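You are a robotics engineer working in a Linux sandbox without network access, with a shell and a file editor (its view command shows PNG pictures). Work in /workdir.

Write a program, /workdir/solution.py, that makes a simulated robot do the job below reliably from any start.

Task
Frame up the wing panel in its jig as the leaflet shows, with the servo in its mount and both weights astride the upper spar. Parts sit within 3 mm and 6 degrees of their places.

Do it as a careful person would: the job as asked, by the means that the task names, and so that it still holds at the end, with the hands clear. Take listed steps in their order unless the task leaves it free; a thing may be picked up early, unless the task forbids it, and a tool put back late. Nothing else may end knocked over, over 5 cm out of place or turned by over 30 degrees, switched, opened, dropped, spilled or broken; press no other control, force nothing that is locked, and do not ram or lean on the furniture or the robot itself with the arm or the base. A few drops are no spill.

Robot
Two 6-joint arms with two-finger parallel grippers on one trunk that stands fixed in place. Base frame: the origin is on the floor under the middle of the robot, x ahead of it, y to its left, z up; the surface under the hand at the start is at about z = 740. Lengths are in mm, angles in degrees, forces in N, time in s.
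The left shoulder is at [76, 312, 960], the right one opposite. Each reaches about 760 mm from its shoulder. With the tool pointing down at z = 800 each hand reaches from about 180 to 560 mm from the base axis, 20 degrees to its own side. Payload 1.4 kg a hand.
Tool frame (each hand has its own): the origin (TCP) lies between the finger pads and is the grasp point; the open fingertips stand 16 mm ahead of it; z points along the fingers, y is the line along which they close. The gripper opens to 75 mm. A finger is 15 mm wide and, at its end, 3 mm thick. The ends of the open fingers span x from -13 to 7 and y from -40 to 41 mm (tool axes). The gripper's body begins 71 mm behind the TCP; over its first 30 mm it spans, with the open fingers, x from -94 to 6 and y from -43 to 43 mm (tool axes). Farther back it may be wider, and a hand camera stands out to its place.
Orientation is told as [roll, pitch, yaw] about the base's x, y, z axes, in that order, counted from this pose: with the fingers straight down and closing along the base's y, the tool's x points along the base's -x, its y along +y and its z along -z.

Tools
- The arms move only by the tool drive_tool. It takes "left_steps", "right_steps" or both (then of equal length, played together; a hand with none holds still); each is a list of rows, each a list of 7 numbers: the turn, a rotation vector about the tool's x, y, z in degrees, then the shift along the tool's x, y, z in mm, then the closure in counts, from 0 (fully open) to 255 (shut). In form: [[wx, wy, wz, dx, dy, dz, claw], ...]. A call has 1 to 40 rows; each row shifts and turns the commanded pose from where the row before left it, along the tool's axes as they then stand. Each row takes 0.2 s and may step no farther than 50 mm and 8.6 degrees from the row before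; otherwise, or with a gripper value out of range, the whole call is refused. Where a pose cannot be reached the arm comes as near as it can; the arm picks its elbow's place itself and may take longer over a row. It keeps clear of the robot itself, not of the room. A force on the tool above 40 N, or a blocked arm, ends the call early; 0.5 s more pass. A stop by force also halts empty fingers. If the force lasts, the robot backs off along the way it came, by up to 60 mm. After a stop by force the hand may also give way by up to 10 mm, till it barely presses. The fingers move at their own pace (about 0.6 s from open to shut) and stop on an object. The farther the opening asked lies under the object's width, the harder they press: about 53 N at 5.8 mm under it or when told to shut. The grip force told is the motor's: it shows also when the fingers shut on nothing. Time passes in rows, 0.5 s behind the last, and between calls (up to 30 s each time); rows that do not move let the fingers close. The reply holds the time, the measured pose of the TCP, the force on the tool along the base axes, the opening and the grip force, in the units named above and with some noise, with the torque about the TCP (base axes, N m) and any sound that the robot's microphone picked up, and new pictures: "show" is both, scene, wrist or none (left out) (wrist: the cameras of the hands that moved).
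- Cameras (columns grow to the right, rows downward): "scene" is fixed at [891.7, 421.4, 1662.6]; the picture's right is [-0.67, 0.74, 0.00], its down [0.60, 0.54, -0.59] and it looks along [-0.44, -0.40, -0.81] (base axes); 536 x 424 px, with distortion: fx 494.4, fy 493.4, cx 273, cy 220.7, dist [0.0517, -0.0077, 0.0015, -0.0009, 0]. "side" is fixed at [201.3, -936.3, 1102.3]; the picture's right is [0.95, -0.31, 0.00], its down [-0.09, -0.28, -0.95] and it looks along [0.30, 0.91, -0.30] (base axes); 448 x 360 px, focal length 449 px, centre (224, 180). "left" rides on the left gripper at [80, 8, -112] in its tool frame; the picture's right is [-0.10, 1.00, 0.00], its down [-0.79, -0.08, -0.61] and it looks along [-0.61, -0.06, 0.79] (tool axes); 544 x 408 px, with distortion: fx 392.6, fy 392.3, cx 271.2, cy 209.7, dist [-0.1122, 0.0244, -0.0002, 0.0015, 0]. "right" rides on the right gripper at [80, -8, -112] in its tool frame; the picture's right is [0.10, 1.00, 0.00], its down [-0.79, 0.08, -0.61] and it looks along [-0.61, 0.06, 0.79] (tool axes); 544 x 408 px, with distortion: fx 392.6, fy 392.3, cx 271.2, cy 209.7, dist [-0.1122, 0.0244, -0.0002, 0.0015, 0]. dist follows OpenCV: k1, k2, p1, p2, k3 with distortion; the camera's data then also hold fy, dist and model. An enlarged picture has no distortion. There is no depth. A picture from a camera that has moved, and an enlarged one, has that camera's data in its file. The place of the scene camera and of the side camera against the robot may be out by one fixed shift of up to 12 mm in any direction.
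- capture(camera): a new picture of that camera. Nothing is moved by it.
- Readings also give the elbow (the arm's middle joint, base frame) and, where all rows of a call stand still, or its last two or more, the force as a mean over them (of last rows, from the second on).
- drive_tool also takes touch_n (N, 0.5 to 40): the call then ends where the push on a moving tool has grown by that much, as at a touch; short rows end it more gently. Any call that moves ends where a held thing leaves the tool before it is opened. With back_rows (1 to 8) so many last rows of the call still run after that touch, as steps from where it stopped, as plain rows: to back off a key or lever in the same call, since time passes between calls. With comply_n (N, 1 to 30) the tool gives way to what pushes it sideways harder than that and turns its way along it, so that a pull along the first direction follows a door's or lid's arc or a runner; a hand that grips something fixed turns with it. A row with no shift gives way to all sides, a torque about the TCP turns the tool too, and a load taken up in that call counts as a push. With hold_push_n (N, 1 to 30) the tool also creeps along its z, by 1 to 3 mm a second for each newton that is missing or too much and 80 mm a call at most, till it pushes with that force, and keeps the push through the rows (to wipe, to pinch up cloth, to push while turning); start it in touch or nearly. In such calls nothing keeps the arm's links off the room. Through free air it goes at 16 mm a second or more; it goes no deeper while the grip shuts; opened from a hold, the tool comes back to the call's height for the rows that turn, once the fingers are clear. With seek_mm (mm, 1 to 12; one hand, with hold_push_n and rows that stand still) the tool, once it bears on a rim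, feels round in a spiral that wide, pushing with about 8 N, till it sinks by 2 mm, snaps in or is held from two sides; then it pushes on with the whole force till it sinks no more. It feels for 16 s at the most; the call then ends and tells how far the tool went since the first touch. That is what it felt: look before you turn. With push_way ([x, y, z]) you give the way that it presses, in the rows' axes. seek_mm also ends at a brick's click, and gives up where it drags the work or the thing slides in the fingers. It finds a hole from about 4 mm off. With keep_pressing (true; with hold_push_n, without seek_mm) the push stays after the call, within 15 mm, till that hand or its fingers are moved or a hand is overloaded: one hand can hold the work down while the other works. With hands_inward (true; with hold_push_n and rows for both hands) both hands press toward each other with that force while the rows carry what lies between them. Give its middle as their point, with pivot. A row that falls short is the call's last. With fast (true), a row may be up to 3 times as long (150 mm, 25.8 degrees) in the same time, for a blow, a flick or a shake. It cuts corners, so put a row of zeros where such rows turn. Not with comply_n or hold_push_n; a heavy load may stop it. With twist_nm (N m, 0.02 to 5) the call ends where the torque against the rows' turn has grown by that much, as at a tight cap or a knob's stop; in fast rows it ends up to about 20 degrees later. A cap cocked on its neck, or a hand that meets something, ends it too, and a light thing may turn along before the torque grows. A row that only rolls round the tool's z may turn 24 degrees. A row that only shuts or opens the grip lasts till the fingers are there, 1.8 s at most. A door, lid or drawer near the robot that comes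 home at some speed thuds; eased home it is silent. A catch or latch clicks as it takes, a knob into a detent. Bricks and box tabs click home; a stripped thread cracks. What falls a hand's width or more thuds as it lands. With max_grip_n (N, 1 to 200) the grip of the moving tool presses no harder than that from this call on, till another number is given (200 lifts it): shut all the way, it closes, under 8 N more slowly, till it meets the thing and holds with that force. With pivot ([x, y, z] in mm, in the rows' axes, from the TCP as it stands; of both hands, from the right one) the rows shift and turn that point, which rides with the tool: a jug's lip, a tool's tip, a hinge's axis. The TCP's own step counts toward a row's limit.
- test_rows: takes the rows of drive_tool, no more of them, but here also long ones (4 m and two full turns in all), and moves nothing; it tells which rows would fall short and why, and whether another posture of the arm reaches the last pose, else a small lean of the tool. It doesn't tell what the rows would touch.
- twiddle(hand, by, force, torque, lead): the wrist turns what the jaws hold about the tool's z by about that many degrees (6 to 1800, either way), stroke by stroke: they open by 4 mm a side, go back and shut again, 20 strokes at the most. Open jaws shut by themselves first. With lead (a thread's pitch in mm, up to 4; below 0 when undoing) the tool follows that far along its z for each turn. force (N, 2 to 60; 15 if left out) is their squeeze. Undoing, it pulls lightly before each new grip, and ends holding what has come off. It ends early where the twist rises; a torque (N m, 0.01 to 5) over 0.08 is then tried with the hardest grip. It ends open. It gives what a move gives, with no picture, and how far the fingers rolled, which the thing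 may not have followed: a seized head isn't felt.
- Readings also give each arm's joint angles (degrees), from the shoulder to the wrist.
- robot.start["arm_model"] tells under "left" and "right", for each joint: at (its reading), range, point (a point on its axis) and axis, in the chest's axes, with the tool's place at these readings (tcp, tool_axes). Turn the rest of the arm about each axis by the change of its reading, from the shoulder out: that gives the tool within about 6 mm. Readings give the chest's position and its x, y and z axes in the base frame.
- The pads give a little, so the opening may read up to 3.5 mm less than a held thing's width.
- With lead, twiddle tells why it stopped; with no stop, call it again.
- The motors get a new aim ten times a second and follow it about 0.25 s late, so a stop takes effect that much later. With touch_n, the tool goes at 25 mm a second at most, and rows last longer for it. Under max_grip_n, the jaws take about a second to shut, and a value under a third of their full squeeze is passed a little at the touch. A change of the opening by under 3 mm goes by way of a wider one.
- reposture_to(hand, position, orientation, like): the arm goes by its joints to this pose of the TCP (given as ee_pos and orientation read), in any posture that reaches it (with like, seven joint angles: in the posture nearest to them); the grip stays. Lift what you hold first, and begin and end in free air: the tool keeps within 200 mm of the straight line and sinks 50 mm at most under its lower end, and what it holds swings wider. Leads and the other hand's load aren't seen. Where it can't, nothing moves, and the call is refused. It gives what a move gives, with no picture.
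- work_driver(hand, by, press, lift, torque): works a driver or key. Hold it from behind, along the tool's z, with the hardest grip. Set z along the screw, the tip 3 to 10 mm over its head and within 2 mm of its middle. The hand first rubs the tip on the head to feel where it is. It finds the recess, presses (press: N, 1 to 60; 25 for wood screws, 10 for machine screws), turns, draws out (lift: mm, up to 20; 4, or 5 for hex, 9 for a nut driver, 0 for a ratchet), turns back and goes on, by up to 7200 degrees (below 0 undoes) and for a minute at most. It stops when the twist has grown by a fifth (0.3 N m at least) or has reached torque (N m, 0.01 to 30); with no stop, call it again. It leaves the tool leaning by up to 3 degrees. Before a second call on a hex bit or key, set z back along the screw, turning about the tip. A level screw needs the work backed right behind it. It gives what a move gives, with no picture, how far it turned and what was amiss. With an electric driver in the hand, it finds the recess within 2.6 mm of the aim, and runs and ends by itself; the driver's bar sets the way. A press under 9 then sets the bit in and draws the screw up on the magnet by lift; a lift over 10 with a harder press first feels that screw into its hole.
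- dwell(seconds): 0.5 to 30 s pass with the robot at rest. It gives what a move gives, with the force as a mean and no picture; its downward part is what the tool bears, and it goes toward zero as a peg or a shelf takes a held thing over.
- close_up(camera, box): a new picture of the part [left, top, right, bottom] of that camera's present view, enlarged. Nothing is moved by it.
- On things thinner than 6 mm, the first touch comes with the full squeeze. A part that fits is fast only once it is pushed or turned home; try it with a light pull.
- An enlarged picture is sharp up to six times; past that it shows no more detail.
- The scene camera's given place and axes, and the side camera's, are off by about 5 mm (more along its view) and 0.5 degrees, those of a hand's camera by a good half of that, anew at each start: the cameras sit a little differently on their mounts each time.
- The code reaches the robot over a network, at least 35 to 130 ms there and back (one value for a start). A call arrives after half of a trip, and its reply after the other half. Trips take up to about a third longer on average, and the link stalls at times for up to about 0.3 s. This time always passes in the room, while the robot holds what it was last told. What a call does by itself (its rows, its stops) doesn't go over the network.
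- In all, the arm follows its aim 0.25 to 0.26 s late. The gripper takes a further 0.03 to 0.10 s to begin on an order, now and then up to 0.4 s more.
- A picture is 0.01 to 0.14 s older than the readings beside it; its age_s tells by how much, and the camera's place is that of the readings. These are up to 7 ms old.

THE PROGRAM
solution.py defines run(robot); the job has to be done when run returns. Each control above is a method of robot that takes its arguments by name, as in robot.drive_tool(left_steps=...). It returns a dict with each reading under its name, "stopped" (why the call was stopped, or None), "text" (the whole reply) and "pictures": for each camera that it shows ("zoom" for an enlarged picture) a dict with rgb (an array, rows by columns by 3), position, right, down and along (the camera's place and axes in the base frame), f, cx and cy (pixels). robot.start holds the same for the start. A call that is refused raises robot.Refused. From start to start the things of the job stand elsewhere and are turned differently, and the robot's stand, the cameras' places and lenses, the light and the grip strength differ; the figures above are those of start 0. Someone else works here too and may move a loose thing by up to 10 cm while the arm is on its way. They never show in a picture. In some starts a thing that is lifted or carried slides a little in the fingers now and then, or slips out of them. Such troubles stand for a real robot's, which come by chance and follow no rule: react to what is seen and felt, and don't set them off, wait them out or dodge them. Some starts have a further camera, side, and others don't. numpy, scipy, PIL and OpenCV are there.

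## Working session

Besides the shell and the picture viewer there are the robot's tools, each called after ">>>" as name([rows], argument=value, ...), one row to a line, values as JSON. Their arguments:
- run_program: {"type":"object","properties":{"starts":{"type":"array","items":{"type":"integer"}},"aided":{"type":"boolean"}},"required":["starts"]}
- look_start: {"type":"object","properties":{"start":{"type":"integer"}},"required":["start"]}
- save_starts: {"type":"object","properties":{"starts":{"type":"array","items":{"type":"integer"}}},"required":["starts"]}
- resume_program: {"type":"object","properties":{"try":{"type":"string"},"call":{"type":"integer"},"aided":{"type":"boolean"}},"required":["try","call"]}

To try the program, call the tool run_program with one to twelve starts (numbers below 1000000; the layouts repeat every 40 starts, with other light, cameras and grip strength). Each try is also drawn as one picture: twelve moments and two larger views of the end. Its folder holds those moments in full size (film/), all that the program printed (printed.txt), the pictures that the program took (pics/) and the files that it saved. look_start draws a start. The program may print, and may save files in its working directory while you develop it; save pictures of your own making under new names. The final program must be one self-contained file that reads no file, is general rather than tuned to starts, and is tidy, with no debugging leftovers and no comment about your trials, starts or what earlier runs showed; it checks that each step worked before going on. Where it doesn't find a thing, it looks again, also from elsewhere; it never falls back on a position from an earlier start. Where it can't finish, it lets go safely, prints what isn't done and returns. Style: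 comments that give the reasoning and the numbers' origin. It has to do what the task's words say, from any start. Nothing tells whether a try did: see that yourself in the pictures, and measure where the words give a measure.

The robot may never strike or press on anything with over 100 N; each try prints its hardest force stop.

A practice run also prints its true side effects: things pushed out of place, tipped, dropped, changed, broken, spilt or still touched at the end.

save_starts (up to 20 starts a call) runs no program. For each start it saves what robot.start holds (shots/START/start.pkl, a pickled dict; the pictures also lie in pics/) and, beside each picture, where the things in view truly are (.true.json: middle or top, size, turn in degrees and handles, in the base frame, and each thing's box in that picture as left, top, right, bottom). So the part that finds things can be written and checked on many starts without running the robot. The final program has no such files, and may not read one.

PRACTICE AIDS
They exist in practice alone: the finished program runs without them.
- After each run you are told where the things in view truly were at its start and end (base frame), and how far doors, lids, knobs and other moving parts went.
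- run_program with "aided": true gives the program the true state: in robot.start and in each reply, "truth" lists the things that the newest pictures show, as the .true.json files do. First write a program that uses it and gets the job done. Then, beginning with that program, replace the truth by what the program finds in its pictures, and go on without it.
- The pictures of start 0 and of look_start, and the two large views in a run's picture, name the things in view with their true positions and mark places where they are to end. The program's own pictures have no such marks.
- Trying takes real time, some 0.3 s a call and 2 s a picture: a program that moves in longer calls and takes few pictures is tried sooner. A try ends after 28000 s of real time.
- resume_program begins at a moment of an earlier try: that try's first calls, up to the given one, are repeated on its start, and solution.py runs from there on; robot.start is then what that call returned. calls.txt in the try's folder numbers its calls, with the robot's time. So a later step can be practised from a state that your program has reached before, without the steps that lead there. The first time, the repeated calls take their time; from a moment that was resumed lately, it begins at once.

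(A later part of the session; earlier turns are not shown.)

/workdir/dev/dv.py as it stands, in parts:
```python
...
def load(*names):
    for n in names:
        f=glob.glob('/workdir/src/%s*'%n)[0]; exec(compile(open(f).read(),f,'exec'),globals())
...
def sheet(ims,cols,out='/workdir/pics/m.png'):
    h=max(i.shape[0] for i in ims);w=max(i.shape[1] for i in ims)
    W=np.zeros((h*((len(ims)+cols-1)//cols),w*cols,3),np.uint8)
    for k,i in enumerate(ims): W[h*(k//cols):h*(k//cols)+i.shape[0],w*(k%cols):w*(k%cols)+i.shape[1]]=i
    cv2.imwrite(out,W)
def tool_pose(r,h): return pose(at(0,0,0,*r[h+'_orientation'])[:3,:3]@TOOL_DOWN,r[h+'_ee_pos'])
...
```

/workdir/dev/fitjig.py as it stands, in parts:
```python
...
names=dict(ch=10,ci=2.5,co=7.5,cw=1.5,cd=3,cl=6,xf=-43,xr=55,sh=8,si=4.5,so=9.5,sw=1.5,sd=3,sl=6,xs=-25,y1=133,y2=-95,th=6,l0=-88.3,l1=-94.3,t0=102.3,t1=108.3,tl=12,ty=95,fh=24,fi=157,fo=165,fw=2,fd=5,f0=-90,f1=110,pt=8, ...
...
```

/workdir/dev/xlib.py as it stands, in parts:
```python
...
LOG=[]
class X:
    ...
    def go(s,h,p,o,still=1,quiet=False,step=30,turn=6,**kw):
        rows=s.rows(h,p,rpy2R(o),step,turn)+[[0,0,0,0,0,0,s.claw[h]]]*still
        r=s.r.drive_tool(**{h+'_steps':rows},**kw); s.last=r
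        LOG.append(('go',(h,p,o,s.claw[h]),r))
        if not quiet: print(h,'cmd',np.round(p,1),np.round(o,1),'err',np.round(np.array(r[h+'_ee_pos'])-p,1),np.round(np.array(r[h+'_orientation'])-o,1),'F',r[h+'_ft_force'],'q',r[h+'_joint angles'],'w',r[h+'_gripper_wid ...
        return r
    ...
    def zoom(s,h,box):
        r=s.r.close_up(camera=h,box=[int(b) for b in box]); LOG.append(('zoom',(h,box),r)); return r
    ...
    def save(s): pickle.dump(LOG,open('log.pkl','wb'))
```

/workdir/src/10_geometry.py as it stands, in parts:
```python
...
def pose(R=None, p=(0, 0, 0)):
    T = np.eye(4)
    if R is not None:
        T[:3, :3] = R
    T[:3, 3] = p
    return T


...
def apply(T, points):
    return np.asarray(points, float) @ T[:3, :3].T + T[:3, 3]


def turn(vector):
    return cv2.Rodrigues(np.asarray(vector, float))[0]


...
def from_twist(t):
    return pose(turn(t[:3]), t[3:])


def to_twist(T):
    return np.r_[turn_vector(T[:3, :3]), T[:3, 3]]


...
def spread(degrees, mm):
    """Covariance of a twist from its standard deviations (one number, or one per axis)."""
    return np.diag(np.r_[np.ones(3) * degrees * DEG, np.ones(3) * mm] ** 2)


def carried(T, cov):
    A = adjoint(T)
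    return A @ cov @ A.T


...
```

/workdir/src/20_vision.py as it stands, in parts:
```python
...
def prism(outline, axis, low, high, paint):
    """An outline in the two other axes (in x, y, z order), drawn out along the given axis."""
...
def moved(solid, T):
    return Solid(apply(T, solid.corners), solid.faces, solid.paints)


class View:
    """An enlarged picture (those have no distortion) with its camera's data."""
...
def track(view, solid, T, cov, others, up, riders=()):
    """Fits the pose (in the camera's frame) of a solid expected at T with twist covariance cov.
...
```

View /workdir/pics/m.png

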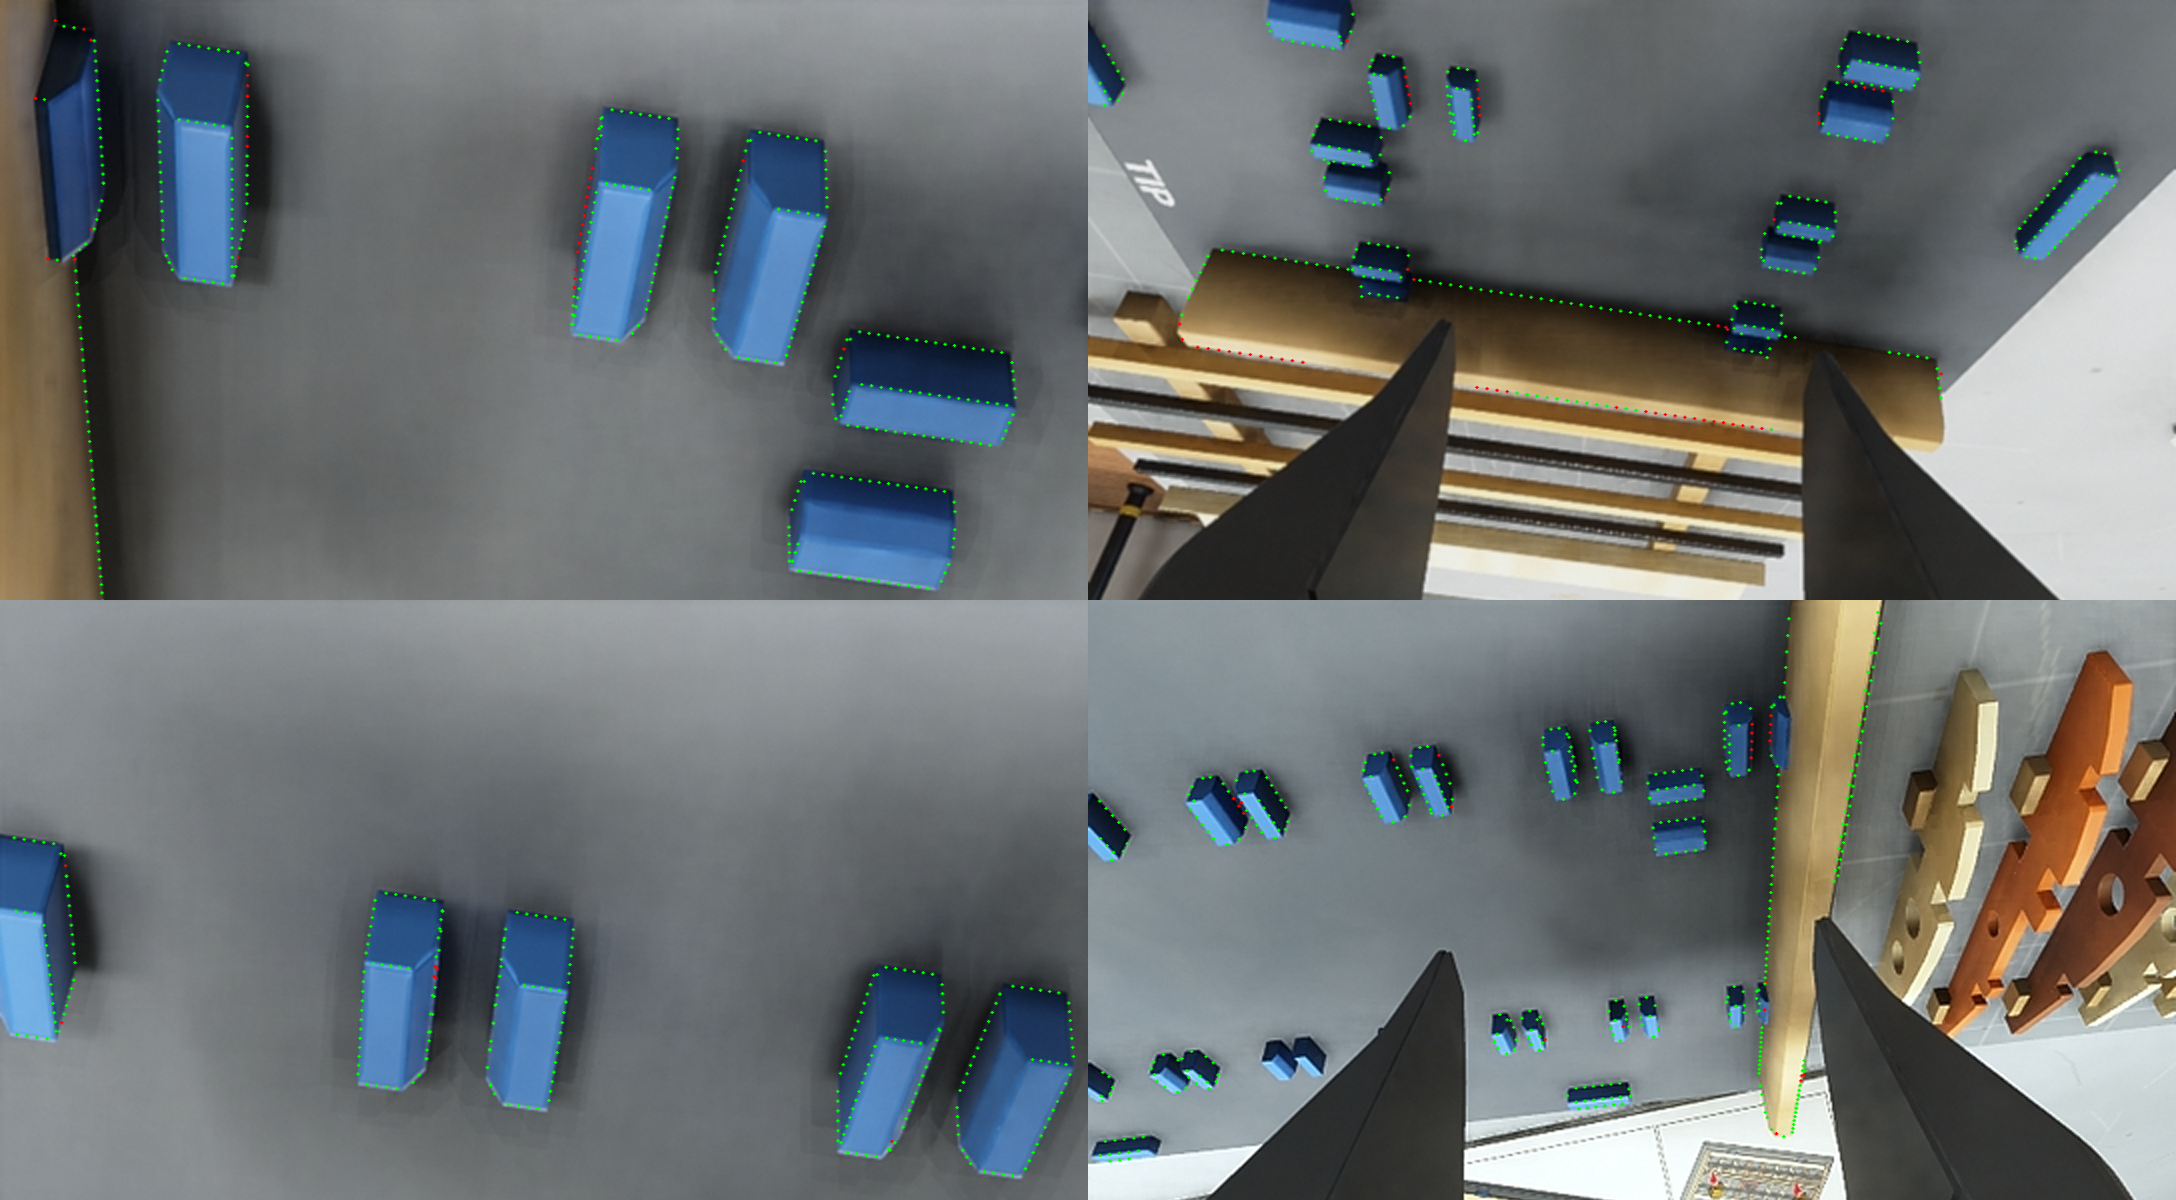

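```bash
cd /workdir
cat > dev/fitarm.py <<'E'
import sys; sys.path.insert(0,'/workdir/dev')
from dv import *
L=pickle.load(open('runs/005_start2/log.pkl','rb')); Ts=pickle.load(open('/tmp/T.pkl','rb'))
AM=L[0][2]['arm_model']; IDX=[0,1,3,4,5,6]
class K:
    def __init__(s,m):
        s.q0=np.array(m['at'])[IDX]; s.p=np.array(m['point'])[IDX]+[0,0,960]; s.a=np.array(m['axis'])[IDX]; s.a/=np.linalg.norm(s.a,axis=1)[:,None]
        s.T0=pose(Rotation.from_matrix(np.array(m['tool_axes']).T).as_matrix(),np.array(m['tcp'])+[0,0,960])
    def fk(s,q):
        T=np.eye(4);P=[];A=[]
        for i in range(6):
            P.append(apply(T,s.p[i]));A.append(T[:3,:3]@s.a[i])
            R=turn(s.a[i]*(q[i]-s.q0[i])*DEG); T=T@pose(R,s.p[i]-R@s.p[i])
        return T@s.T0,np.array(P),np.array(A)
    def tau(s,q):
        T,P,A=s.fk(q)
        com=[(P[1]+P[2])/2,(P[2]+P[3])/2,(P[3]+P[4])/2,P[5],apply(T,[-44,0,-95])]; m=[1.47,.98,.47,.4,.7]
        return np.array([sum(A[j]@np.cross(com[l]-P[j],[0,0,-9.81*m[l]]) for l in range(max(j-1,0),5))/1000 for j in range(6)])
KK={h:K(AM[h]) for h in AM}
V=[];last=None
for kind,a,r in L:
    if kind=='go': last=r
    if kind=='zoom':
        v=View(r['pictures']['zoom']); v.hand=a[0]; v.tool=tool_pose(last,a[0]); v.q=np.array(last[a[0]+'_joint angles'])[IDX]; v.full=a[1][0]==0; v.T=Ts[len(V)]; v.r=last; V.append(v)
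if __name__=='__main__':
  for h in ('right',):
    k=KK[h]; U=[v for v in V if v.hand==h and v.full]
    print('FK err',np.array([gap(k.fk(v.q)[0],v.tool) for v in U]).max(0))
    M=inv(U[0].tool)@U[0].told; print(M)
    print('mount var',np.array([gap(inv(v.tool)@v.told,M) for v in U]).max(0))
    for v in U:
        v.qq=least_squares(lambda q:to_twist(inv(k.fk(q)[0]@M)@v.told)*[2000,2000,2000,5,5,5],v.q).x; v.tau=k.tau(v.qq)
    def res(p,mode):
        Jg=at(p[0],p[1],760,0,0,0); out=[]
        for v in U:
            q=v.qq+p[2:8]
            if mode>=1: q=q+p[14:20]*v.tau
            if mode>=2: q=q+p[20:26]*np.tanh(v.tau/.05)
            out.append(to_twist(inv(k.fk(q)[0]@M@from_twist(p[8:14]*[DEG,DEG,DEG,1,1,1]))@Jg@inv(v.T))*[180/np.pi*3,180/np.pi*3,180/np.pi*3,1,1,1])
        return np.r_[np.ravel(out),p[8:11]/.3*.5,p[11:14]/2.5*.5,p[14:]*.05,p[2:8]*.05]
    for mode in (0,1,2):
        r=least_squares(res,np.r_[473,-158,np.zeros(24)],args=(mode,)); p=r.x
        R=r.fun[:6*len(U)].reshape(-1,6)/[3,3,3,1,1,1]
        print('mode',mode,'jig',p[:2],'off',p[2:8],'mount',p[8:14],'\n  comp',p[14:20],'play',p[20:26],'rms',R.std(0))
    for v,e in zip(U,R): print(v.qq,v.tau,e)
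E
python3 dev/fitarm.py
```

```text
FK err [0.67 0.13]
[[   0.1    -0.79   -0.61   80.02]
 [   1.      0.08    0.06   -7.73]
 [  -0.     -0.61    0.79 -111.45]
 [   0.      0.      0.      1.  ]]
mount var [0.53 0.15]
mode 0 jig [ 453.26 -160.08] off [ 0.19 -0.05  1.74  1.05  0.39 -2.19] mount [ 0.44 -0.08 -0.1   1.07 -1.92 -1.45] 
  comp [0. 0. 0. 0. 0. 0.] play [0. 0. 0. 0. 0. 0.] rms [0.23 0.15 0.15 0.67 0.53 0.58]
mode 1 jig [ 453.43 -161.08] off [ 0.07 -0.38 -0.4   1.22  0.38 -2.32] mount [ 0.33 -0.1  -0.11  1.   -2.74 -0.38] 
  comp [-0.    0.02  0.4   0.45  0.98  0.2 ] play [0. 0. 0. 0. 0. 0.] rms [0.14 0.16 0.13 0.67 0.49 0.5 ]
mode 2 jig [ 453.4 -161. ] off [ 0.08 -0.2  -0.19  1.28  0.39 -2.3 ] mount [ 0.34 -0.09 -0.11  1.02 -2.75 -0.4 ] 
  comp [0.   0.02 0.4  0.46 1.4  0.19] play [ 0.   -0.2  -0.19 -0.08 -0.09  3.81] rms [0.15 0.16 0.13 0.66 0.48 0.5 ]
[19.29 33.59 68.28 77.55 89.56 19.29] [ 0.    9.91  5.2   0.11  0.01 -0.  ] [-0.15 -0.18  0.12  0.46 -0.25 -0.43]
[19.55 33.66 90.53 46.14 93.16 19.65] [ 0.    9.85  5.13  0.36 -0.03 -0.  ] [ 0.07 -0.09 -0.01 -0.36  0.58  0.02]
[32.05 42.38 80.41 44.15 97.74 31.06] [ 0.   11.    5.27  0.45 -0.08 -0.  ] [ 0.04 -0.18 -0.24 -0.65 -0.54  0.49]
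[ 5.09 44.12 77.2  58.08 90.22  5.19] [ 0.   10.89  4.97  0.11 -0.   -0.  ] [-0.29  0.1   0.08 -0.    0.22  0.06]
[  3.35  25.37 114.25  16.05  91.28   3.09] [ 0.    8.52  4.87  0.74 -0.01 -0.  ] [-0.06  0.43  0.08  0.39  0.06  0.59]
[ 15.52  47.92  70.46  61.    89.67 -29.15] [ 0.   11.36  5.04  0.11  0.   -0.  ] [-0.15 -0.03  0.13 -0.5  -0.1  -0.02]
[ 19.53  47.57  72.23  60.37  89.96 -70.19] [ 0.   11.27  4.99  0.09  0.   -0.  ] [-0.04 -0.08  0.16  0.48 -0.32  0.67]
[ 27.38  51.92  65.76  52.6   72.64 -60.97] [ 0.   12.    5.3   0.35  0.18 -0.  ] [ 0.3   0.    0.1   0.24 -0.17 -1.23]
[ 28.93  37.5   95.44  24.41  80.24 -56.33] [ 0.   10.33  5.15  0.7   0.1   0.  ] [ 0.26  0.06 -0.08  0.03 -1.01  0.14]
[ 3.41 44.31 76.84 58.49 90.1  47.94] [ 0.   10.91  4.97  0.1  -0.   -0.  ] [-0.02  0.07 -0.05  0.5   0.36 -0.66]
[ 2.28 41.93 82.13 56.63 90.04 91.93] [ 0.   10.54  4.85  0.07  0.    0.  ] [ 0.2   0.04 -0.08 -1.55  0.06 -0.52]
[  7.07  43.48  81.17  58.09 114.59  97.62] [ 0.   10.64  4.78  0.02 -0.26 -0.  ] [-0.05 -0.07  0.18 -0.41  0.02 -0.26]
[10.19 39.99 89.12 26.11 94.7   9.36] [ 0.   10.83  5.36  0.75 -0.05 -0.  ] [-0.04  0.05  0.07 -0.76  1.28  0.17]
[ 9.94 39.61 90.14 50.27 90.24  9.68] [ 0.   10.1   4.67  0.09 -0.    0.  ] [-0.05  0.01 -0.09  0.69  0.18  0.53]
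[ 8.11 31.36 99.04 37.47 72.04  8.08] [ 0.    9.4   4.98  0.42  0.19 -0.  ] [ 0.1   0.18 -0.03 -0.48  0.18  0.05]
[ 29.63  46.12  72.39  62.4  111.86  31.26] [ 0.   11.13  5.    0.07 -0.23  0.  ] [-0.09 -0.34 -0.11  0.88 -0.39  0.53]
[19.81 34.37 90.24 46.36 93.62 19.24] [ 0.    9.91  5.1   0.34 -0.04 -0.  ] [ 0.07  0.01 -0.25  1.09 -0.26 -0.18]
```

```bash
cd /workdir
python3 - <<'E'
import json,numpy as np
J=json.load(open('runs/003_start2/pics/068_left.json'))
for n,(u,v) in dict(weight=(118,180),mount=(8,310),servo=(17,385)).items():
    x,y=(u-J['cx'])/J['f'],(v-J['cy'])/J['f']; r2=x*x+y*y; k=1+.13*r2
    d=np.array(J['right'])*x*k+np.array(J['down'])*y*k+J['along']; print(n,np.array(J['position'])+d*(772-J['position'][2])/d[2])
E
cat dev/xlib.py > solution.py; cat >> solution.py <<'E'
def run(robot):
    x=X(robot); q=dict(quiet=True,still=4); h='right'
    F=[0,0,544,408]; B=[60,0,484,230]
    x.go(h,[300,-300,950],[0,0,0],**q)
    P=np.array([440,-160,810.]); O=np.array([0,-8,0.])
    x.go(h,P+[0,0,30],O,**q)
    def mark(s): LOG.append(('mark',s,None))
    mark('creep'); x.go(h,P,O,quiet=True,still=0)
    for s in (.5,1,3,10):
        r=robot.dwell(seconds=s); LOG.append(('go',(h,P,O,0),r))
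    x.zoom(h,B)
    for name,dp,do in (('y',[0,1,0],[0,0,0]),('x',[1,0,0],[0,0,0]),('z',[0,0,1],[0,0,0]),('yaw',[0,0,0],[0,0,.3]),('roll',[0,0,0],[.3,0,0])):
        mark(name)
        for k in (6,4,2,0,-6,-4,-2,0):
            x.go(h,P+np.array(dp)*k,O+np.array(do)*k,step=1.5,turn=.4,**q); x.zoom(h,B)
    mark('repeat')
    rng=np.random.default_rng(0)
    for k in range(5):
        x.go(h,P+rng.normal(size=3)*[8,8,3]+[0,0,8],O+rng.normal(size=3)*2,quiet=True,still=0)
        x.go(h,P+[0,-5,10],O+[0,0,2],quiet=True,still=1); x.go(h,P,O,step=1.5,turn=.4,**q); x.zoom(h,B)
    mark('fingers')
    x.go(h,[480,-160,1000],[0,-60,0],**q)
    for c in (0,80,160,215,255):
        x.claw[h]=c; x.go(h,[480,-160,1000],[0,-60,0],quiet=True,still=6); x.zoom(h,F); x.zoom(h,[150,140,394,323])
    mark('press')
    x.go(h,P+[20,19,30],O,**q); x.go(h,P+[20,19,-12],O,**q)
    for k in range(14):
        r=x.go(h,P+[20,19,-14-2*k],O,step=1,**q); x.zoom(h,B)
        if r['right_mean force'][2]>14: break
    x.go(h,P+[20,19,60],O,**q)
    x.go(h,[300,-300,950],[0,0,0],**q)
    x.save()
E
```

```text
weight [401.67613713 125.19678544 772.        ]
mount [305.36237485 -38.38481863 772.        ]
servo [ 287.92420951 -183.77781058  772.        ]
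```

>>> run_program(starts=[2], aided=true)

```text
start 2: the program ran to its end; ended at 180 s after 156 calls; force stops 0; side effects: none; picture: runs/006_start2/film.png
truly, at the start (base frame, mm): brown root rib middle [502.0, 97.0, 766.0], turned -90.0 degrees; brown root rib middle [502.0, 237.0, 766.0], turned -90.0 degrees; balsa rib middle [502.0, 265.0, 766.0], turned -90.0 degrees; balsa rib middle [502.0, 41.0, 766.0], turned -90.0 degrees; orange servo rib middle [502.0, 181.0, 766.0], turned -90.0 degrees; orange servo rib middle [502.0, 69.0, 766.0], turned -90.0 degrees; balsa rib middle [502.0, 153.0, 766.0], turned -90.0 degrees; balsa rib middle [502.0, 209.0, 766.0], turned -90.0 degrees; balsa rib middle [502.0, 125.0, 766.0], turned -90.0 degrees; spruce spar middle [432.0, -382.0, 768.0], turned 0.0 degrees; spruce spar middle [432.0, -456.0, 768.0], turned 0.0 degrees; carbon spar middle [432.0, -419.0, 767.0], turned 0.0 degrees; carbon spar middle [432.0, -493.0, 767.0], turned 0.0 degrees; leading edge strip middle [432.0, -530.0, 770.0], turned 0.0 degrees; trailing edge strip middle [432.0, -574.0, 768.0], turned 0.0 degrees; servo mount middle [288.0, -66.0, 757.0], turned 142.0 degrees
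truly, at the end (base frame, mm): brown root rib middle [502.0, 97.0, 766.0], turned -90.0 degrees; brown root rib middle [502.0, 237.0, 766.0], turned -90.0 degrees; balsa rib middle [502.0, 265.0, 766.0], turned -90.0 degrees; balsa rib middle [502.0, 41.0, 766.0], turned -90.0 degrees; orange servo rib middle [502.0, 181.0, 766.0], turned -90.0 degrees; orange servo rib middle [502.0, 69.0, 766.0], turned -90.0 degrees; balsa rib middle [502.0, 153.0, 766.0], turned -90.0 degrees; balsa rib middle [502.0, 209.0, 766.0], turned -90.0 degrees; balsa rib middle [502.0, 125.0, 766.0], turned -90.0 degrees; spruce spar middle [432.0, -382.0, 768.0], turned 0.0 degrees; spruce spar middle [432.0, -456.0, 768.0], turned 0.0 degrees; carbon spar middle [432.0, -419.0, 767.0], turned 0.0 degrees; carbon spar middle [432.0, -493.0, 767.0], turned 0.0 degrees; leading edge strip middle [432.0, -530.0, 770.0], turned 0.0 degrees; trailing edge strip middle [432.0, -574.0, 768.0], turned 0.0 degrees; servo mount middle [288.0, -66.0, 757.0], turned 142.0 degrees
```

```bash
cd /workdir; cat > dev/hyst.py <<'E'
import sys; sys.path.insert(0,'/workdir/dev')
from dv import *
from fitarm import KK,IDX
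src=open('dev/fitjig.py').read(); exec(src[src.index('names='):src.index('V=[];')])
names.update(ch=7.55,ci=2.4,co=7.4,cw=1.2,cd=2.6,sh=5.5,si=4.4,so=9.4,sw=1.25,sd=2.5,l0=-87.8,l1=-93.8,t0=101.9,t1=107.8,fh=26,fi=156.8,fo=164.7,fw=2.1,fd=7)
S=jig(names); k=KK['right']
L=pickle.load(open('runs/006_start2/log.pkl','rb'))
Mt=at(80,-8,-112); Mt[:3,:3]=Rotation.from_matrix(np.array([[.0995,.995,0],[-.788,.079,-.611],[-.608,.061,.792]]).T).as_matrix()
M=Mt@from_twist(np.array([.33*DEG,-.1*DEG,-.11*DEG,1,-2.7,-.4]))
Jg=at(453.4,-161,760); mode=None; ref=None
def ik(T,q): return least_squares(lambda q:to_twist(inv(k.fk(q)[0])@T)*[300,300,300,1,1,1],q).x
for kind,a,r in L:
    if kind=='mark': mode=a; print(a)
    if kind=='go':
        last=r; cmd=at(*a[1],*a[2])@pose(TOOL_DOWN); w=r['right_gripper_width']
        if mode=='creep': print(r['t'],np.array(r['right_ee_pos'])-a[1],np.array(r['right_orientation'])-a[2])
    if kind=='zoom' and mode!='fingers':
        v=View(r['pictures']['zoom']); q=np.array(last['right_joint angles'])[IDX]; qr=ik(v.told@inv(Mt),q); qc=ik(cmd,q)
        tool=k.fk(qr+[.07,-.38,-.4,1.22,.38,-2.32]+np.array([0,.02,.4,.45,.98,0])*k.tau(qr))[0]; C=inv(tool@M)
        Fi=[(moved(F,np.eye(4)),inv(M))] if w>70 else [(prism([(-3,17),(3,17),(50,-70),(-50,-70)],0,-3,8,'finger'),inv(M))]
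        s=track(v,S,C@Jg,carried(inv(C@Jg),spread(.7,2)),Fi,C[:3,:3]@UP)
        s=track(v,S,s.T,carried(inv(s.T),spread(.7,2)),Fi,C[:3,:3]@UP)
        true=Jg@inv(s.T)@inv(M); qt=ik(true,q); d=qt-qr
        if ref is None: ref=d; p0=true[:3,3]; c0=cmd[:3,3]
        print('cmd',cmd[:3,3]-c0,'true',true[:3,3]-p0,'rd-cmd',qr-qc,'tr-rd',d-ref,'%.2f'%s.share, last.get('right_mean force') if mode=='press' else '', '%.1f'%(true[2,3]-760) if mode=='press' else '')
E
python3 dev/hyst.py | sed 's/  */ /g; s/0\./\./g'
```

```text
creep
6.8 [1.8 .6 1.2] [ .5 .2 -.2]
7.8 [2.1 .6 1.5] [ .5 .2 -.2]
9.4 [2. .6 1.4] [ .5 .2 -.2]
13.0 [1.9 .6 1.3] [ .5 .2 -.2]
23.6 [1.7 .6 1. ] [ .5 .2 -.2]
cmd [. . .] true [. . .] rd-cmd [-.25 .37 -.79 .4 -.5 .18] tr-rd [. . . . . .] .97 
y
cmd [. 6. .] true [-.04 5.29 -.43] rd-cmd [-.29 .15 -.38 .07 -.59 .12] tr-rd [-.05 .08 -.07 -.01 .04 .01] .96 
cmd [. 4. .] true [-.04 5.28 -.43] rd-cmd [-.13 .29 -.65 .21 -.56 .34] tr-rd [ .04 .07 -.04 -.04 .03 .03] .96 
cmd [. 2. .] true [-1.92 4.44 -1.75] rd-cmd [-.1 .49 -.63 .32 -.53 .42] tr-rd [ .23 .21 -.25 .25 -.04 .07] .95 
cmd [. . .] true [-3.19 3.05 -3.12] rd-cmd [ .03 .58 -.44 .27 -.47 .5 ] tr-rd [ .24 .26 -.31 .26 -.07 .05] .97 
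cmd [ . -6. .] true [-2.94 -2.94 -3.4 ] rd-cmd [ .05 .76 -.62 .41 -.39 .5 ] tr-rd [ .24 .26 -.35 .27 -.04 .04] .98 
cmd [ . -4. .] true [-2.94 -2.93 -3.38] rd-cmd [-.1 .63 -.43 .33 -.43 .26] tr-rd [ .13 .24 -.31 .24 -.02 .05] .98 
cmd [ . -2. .] true [-2.9 -2.89 -3.34] rd-cmd [-.23 .53 -.25 .23 -.45 .05] tr-rd [-.01 .21 -.25 .22 -.05 .01] .97 
cmd [. . .] true [-2.95 -2.32 -3.32] rd-cmd [-.3 .38 . .11 -.49 .07] tr-rd [-.12 .22 -.28 .22 -.03 -.05] .97 
x
cmd [6. . .] true [5.91 .52 .41] rd-cmd [-.13 -.07 -.15 -.26 -.38 .27] tr-rd [ . -.15 .21 -.22 .04 .03] .97 
cmd [4. . .] true [ 3.36 -.1 -1.21] rd-cmd [-.18 .28 -.41 .05 -.39 .19] tr-rd [-. -.03 .11 -.13 .01 . ] .97 
cmd [2. . .] true [-.63 -1.4 -3.81] rd-cmd [-.19 .55 -.19 .13 -.38 .14] tr-rd [-.11 .21 -.25 .21 -.09 -.04] .97 
cmd [. . .] true [-2.38 -1.53 -4.4 ] rd-cmd [-.25 .7 -.33 .25 -.39 .1 ] tr-rd [-.08 .3 -.36 .23 -.08 -.04] .97 
cmd [-6. . .] true [-8.55 -1.88 -4.59] rd-cmd [-.25 .71 -.26 .17 -.42 .09] tr-rd [-.11 .28 -.33 .24 -.06 -.08] .96 
cmd [-4. . .] true [-8.42 -1.8 -4.5 ] rd-cmd [-.18 .34 .37 -.1 -.41 .17] tr-rd [-.09 .28 -.35 .24 -.06 -.08] .97 
cmd [-2. . .] true [-4.96 -.62 -2.31] rd-cmd [-.11 -. .38 -.32 -.4 .23] tr-rd [-.06 .23 -.32 .24 -.06 -.03] .98 
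cmd [. . .] true [-.61 .94 .59] rd-cmd [-.09 -.27 .07 -.33 -.37 .31] tr-rd [ .05 .02 -.01 -.08 .03 .03] .97 
z
cmd [. . 6.] true [-1.98 .69 2.89] rd-cmd [-.08 .25 .09 -.33 -.39 .28] tr-rd [ .08 .05 -. -.11 .06 .07] .97 
cmd [. . 4.] true [-2. .7 2.87] rd-cmd [-.07 .08 -.07 -. -.39 .28] tr-rd [ .07 .02 .01 -.09 .06 .07] .97 
cmd [. . 2.] true [-1.97 .7 2.81] rd-cmd [-.11 -.09 -.22 .31 -.39 .28] tr-rd [ .1 .01 -.01 -.06 .06 .07] .97 
cmd [. . .] true [-1.52 .87 2.13] rd-cmd [-.08 -.13 -.47 .52 -.39 .3 ] tr-rd [ .08 -.03 .04 -.05 .07 .05] .98 
cmd [ . . -6.] true [-.21 1.24 -3.11] rd-cmd [-.09 -.24 -.48 .36 -.38 .29] tr-rd [ .05 .19 -.32 .26 -.02 .01] .97 
cmd [ . . -4.] true [-1.45 .8 -3.9 ] rd-cmd [-.09 -.03 -.16 .06 -.38 .29] tr-rd [ .05 .22 -.33 .26 -.04 .01] .97 
cmd [ . . -2.] true [-1.45 .8 -3.86] rd-cmd [-.07 .13 . -.27 -.38 .3 ] tr-rd [ .02 .24 -.32 .22 -.05 -.02] .97 
cmd [. . .] true [-2.07 .6 -3.72] rd-cmd [-.08 .32 .11 -.39 -.38 .32] tr-rd [ .04 .27 -.32 .21 -.02 -.01] .97 
yaw
cmd [. . .] true [-2.45 -.66 -1.95] rd-cmd [-.14 .05 .18 -.11 -.18 .47] tr-rd [ .04 .24 -.32 .21 .04 .04] .98 
cmd [. . .] true [-2. -.76 -2.1 ] rd-cmd [-.03 .09 .15 -.24 -.05 .06] tr-rd [-.02 .19 -.24 .17 . -. ] .98 
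cmd [. . .] true [-1.79 -.31 -1.76] rd-cmd [-.04 .07 .09 -.22 -.12 -.12] tr-rd [ .03 .18 -.23 .13 .03 .04] .97 
cmd [. . .] true [-1.79 .24 -1.76] rd-cmd [-.06 .06 .11 -.24 -.2 .14] tr-rd [ .06 .2 -.26 .15 -.01 -.03] .97 
cmd [. . .] true [-1.66 1.21 -1.47] rd-cmd [-.06 .1 -.05 -.24 -.41 -.32] tr-rd [ .14 .18 -.21 .14 -.03 -.04] .97 
cmd [. . .] true [-1.66 1.18 -1.49] rd-cmd [-.09 .09 -.04 -.21 -.33 .25] tr-rd [ .13 .19 -.23 .17 -.04 -.04] .96 
cmd [. . .] true [-1.2 .95 -.42] rd-cmd [-.01 .18 -.39 .17 -.18 .48] tr-rd [ .06 .06 -.07 .03 .03 .05] .97 
cmd [. . .] true [-1.5 .35 -1.15] rd-cmd [-.03 .15 -.17 -.03 -.17 .41] tr-rd [ .05 .11 -.14 .11 .08 .04] .97 
roll
cmd [. . .] true [-2.28 1.29 -2.92] rd-cmd [ .22 .59 -.52 .32 .54 .56] tr-rd [ .22 .22 -.31 .26 .05 -. ] .96 
cmd [. . .] true [-2.28 1.24 -2.92] rd-cmd [-.01 .44 -.24 -. -.06 .34] tr-rd [ .22 .22 -.32 .27 .07 .01] .96 
cmd [. . .] true [-2.08 .67 -2.92] rd-cmd [-.13 .2 .11 -.3 -.37 .12] tr-rd [ .12 .3 -.38 .24 . .01] .97 
cmd [. . .] true [-1.8 -.66 -2.09] rd-cmd [-.18 .09 .17 -.32 -.44 -.05] tr-rd [-.04 .23 -.34 .27 -.02 -.01] .96 
cmd [. . .] true [ .12 -.7 .9 ] rd-cmd [-.3 -.21 .01 -.34 -.53 .03] tr-rd [-.02 -.05 .04 -.08 .03 .04] .97 
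cmd [. . .] true [-1.23 -1.04 -1.69] rd-cmd [-.1 .04 .19 -.44 .01 .27] tr-rd [-. .08 -.1 .07 .02 .01] .97 
cmd [. . .] true [-1.58 .27 -1.65] rd-cmd [-.03 .2 -.15 -.05 .07 .48] tr-rd [ .14 .11 -.12 .06 .07 .01] .97 
cmd [. . .] true [-1.15 .59 -2.24] rd-cmd [ .15 .35 -.29 -.08 .49 .36] tr-rd [ .18 .12 -.13 .08 .1 .04] .97 
repeat
cmd [. . .] true [-.48 -.9 2.76] rd-cmd [-.14 -.37 -.23 .21 -.1 .2 ] tr-rd [-.01 -.09 .13 -.13 .09 .02] .97 
cmd [. . .] true [-1.96 -1.01 2.35] rd-cmd [-.07 -.59 .22 .04 -.04 -.13] tr-rd [ .05 -.02 .05 -.09 .1 .04] .97 
cmd [. . .] true [-3.03 -.58 2.48] rd-cmd [-.13 -.74 .48 -.04 -.17 .07] tr-rd [ .13 -.02 .02 -.04 .09 .06] .97 
cmd [. . .] true [-1.97 -1.69 2.81] rd-cmd [-.19 -.72 .34 .04 -.23 -.06] tr-rd [-.02 .01 -.02 -.05 .1 .02] .98 
cmd [. . .] true [-1.99 -2.37 2.57] rd-cmd [-.28 -.65 .3 .05 -.3 -.12] tr-rd [-.04 -.05 .08 -.09 .1 .02] .98 
fingers
press
cmd [ 2. 19. -14.] true [16.68 18.07 -9.35] rd-cmd [-.07 -1.03 .48 .29 .15 .19] tr-rd [ .21 .18 -.27 .31 .07 .01] .96 [-1.32, -.5, .42] 36.7
cmd [ 2. 19. -16.] true [ 17.64 18.12 -11.5 ] rd-cmd [-.12 -.99 .36 .26 .16 .17] tr-rd [ .22 .22 -.26 .25 .06 .02] .97 [-.06, .02, .67] 34.5
cmd [ 2. 19. -18.] true [ 17.59 18.07 -13.88] rd-cmd [-.06 -.9 .35 .24 .17 .22] tr-rd [ .16 .23 -.31 .31 .04 -.03] .96 [-.83, -.31, .43] 32.1
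cmd [ 2. 19. -2.] true [ 17.91 18.19 -15.83] rd-cmd [-.01 -.94 .41 .08 .17 .24] tr-rd [ .1 .19 -.27 .27 .04 -.05] .96 [-.33, .0, .85] 3.2
cmd [ 2. 19. -22.] true [ 17.25 17.91 -18.52] rd-cmd [-.04 -.76 .25 .32 .16 .23] tr-rd [ .12 .21 -.27 .29 .04 -.04] .97 [-.72, -.34, .41] 27.5
cmd [ 2. 19. -24.] true [ 18.18 18.23 -2.71] rd-cmd [-.06 -.68 .13 .23 .15 .22] tr-rd [ .14 .21 -.24 .23 .03 -.03] .96 [-.51, -.06, .52] 25.3
cmd [ 2. 19. -26.] true [ 18.48 18.32 -22.27] rd-cmd [-.05 -.74 .24 .07 .16 .23] tr-rd [ .13 .18 -.31 .32 .04 -.04] .97 [.22, .26, .42] 23.7
cmd [ 2. 19. -28.] true [ 18.46 18.14 -24.89] rd-cmd [-.12 -.78 .4 -.08 .15 .21] tr-rd [ .17 .25 -.37 .31 .05 -.02] .99 [.04, .3, .71] 21.1
cmd [ 2. 19. -3.] true [ 17.98 17.94 -26.69] rd-cmd [-.07 -.68 .21 .22 .15 .24] tr-rd [ .13 .19 -.27 .25 .06 -.04] .99 [-1.24, -.16, .38] 19.3
cmd [ 2. 19. -32.] true [ 19.09 18.34 -26.97] rd-cmd [-.09 -.86 .11 .21 .17 .21] tr-rd [ .14 .18 -.28 .28 .03 -.02] .99 [.36, .13, 2.34] 19.0
cmd [ 2. 19. -34.] true [ 19.09 18.34 -26.98] rd-cmd [-.09 -1.04 -.02 .52 .17 .21] tr-rd [ .14 .14 -.26 .29 .03 -.02] .99 [-.14, -.09, 3.1] 19.0
cmd [ 2. 19. -36.] true [ 19.09 18.34 -26.98] rd-cmd [-.07 -1.24 -.1 .81 .16 .22] tr-rd [ .12 .12 -.28 .32 .03 -.02] .99 [-1.11, -.41, 3.98] 19.0
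cmd [ 2. 19. -38.] true [ 19.09 18.33 -27.03] rd-cmd [-.09 -1.45 -.22 1.13 .16 .21] tr-rd [ .14 .1 -.23 .28 .03 -.01] .97 [.11, .14, 4.22] 19.0
cmd [ 2. 19. -4.] true [ 19.1 18.33 -27. ] rd-cmd [-.09 -1.62 -.34 1.4 .13 .2 ] tr-rd [ .13 .06 -.23 .35 .06 -. ] .99 [-.46, -.15, 5.47] 19.0
```

```bash
cd /workdir; python3 - <<'E'
import sys; sys.path.insert(0,'/workdir/dev')
from dv import *
L=pickle.load(open('runs/006_start2/log.pkl','rb')); mode=None; out=[]
for kind,a,r in L:
    if kind=='mark': mode=a
    if kind=='go': last=r
    if kind=='zoom' and mode=='fingers':
        p=r['pictures']['zoom']; print(last['right_gripper_width'],p['f'],p['cx'],p['cy']); out.append((255*(p['rgb']/255.)**.6).astype(np.uint8)[...,::-1])
sheet([out[i] for i in (0,4,8,5,7,9)],3)
E
```

```text
74.9 360.6 272.4 210.6
74.9 857.6 270.6 155.5
51.1 360.6 272.4 210.6
51.1 857.6 270.6 155.5
28.0 360.6 272.4 210.6
28.0 857.6 270.6 155.5
12.3 360.6 272.4 210.6
12.3 857.6 270.6 155.5
0.0 360.6 272.4 210.6
0.0 857.6 270.6 155.5
```

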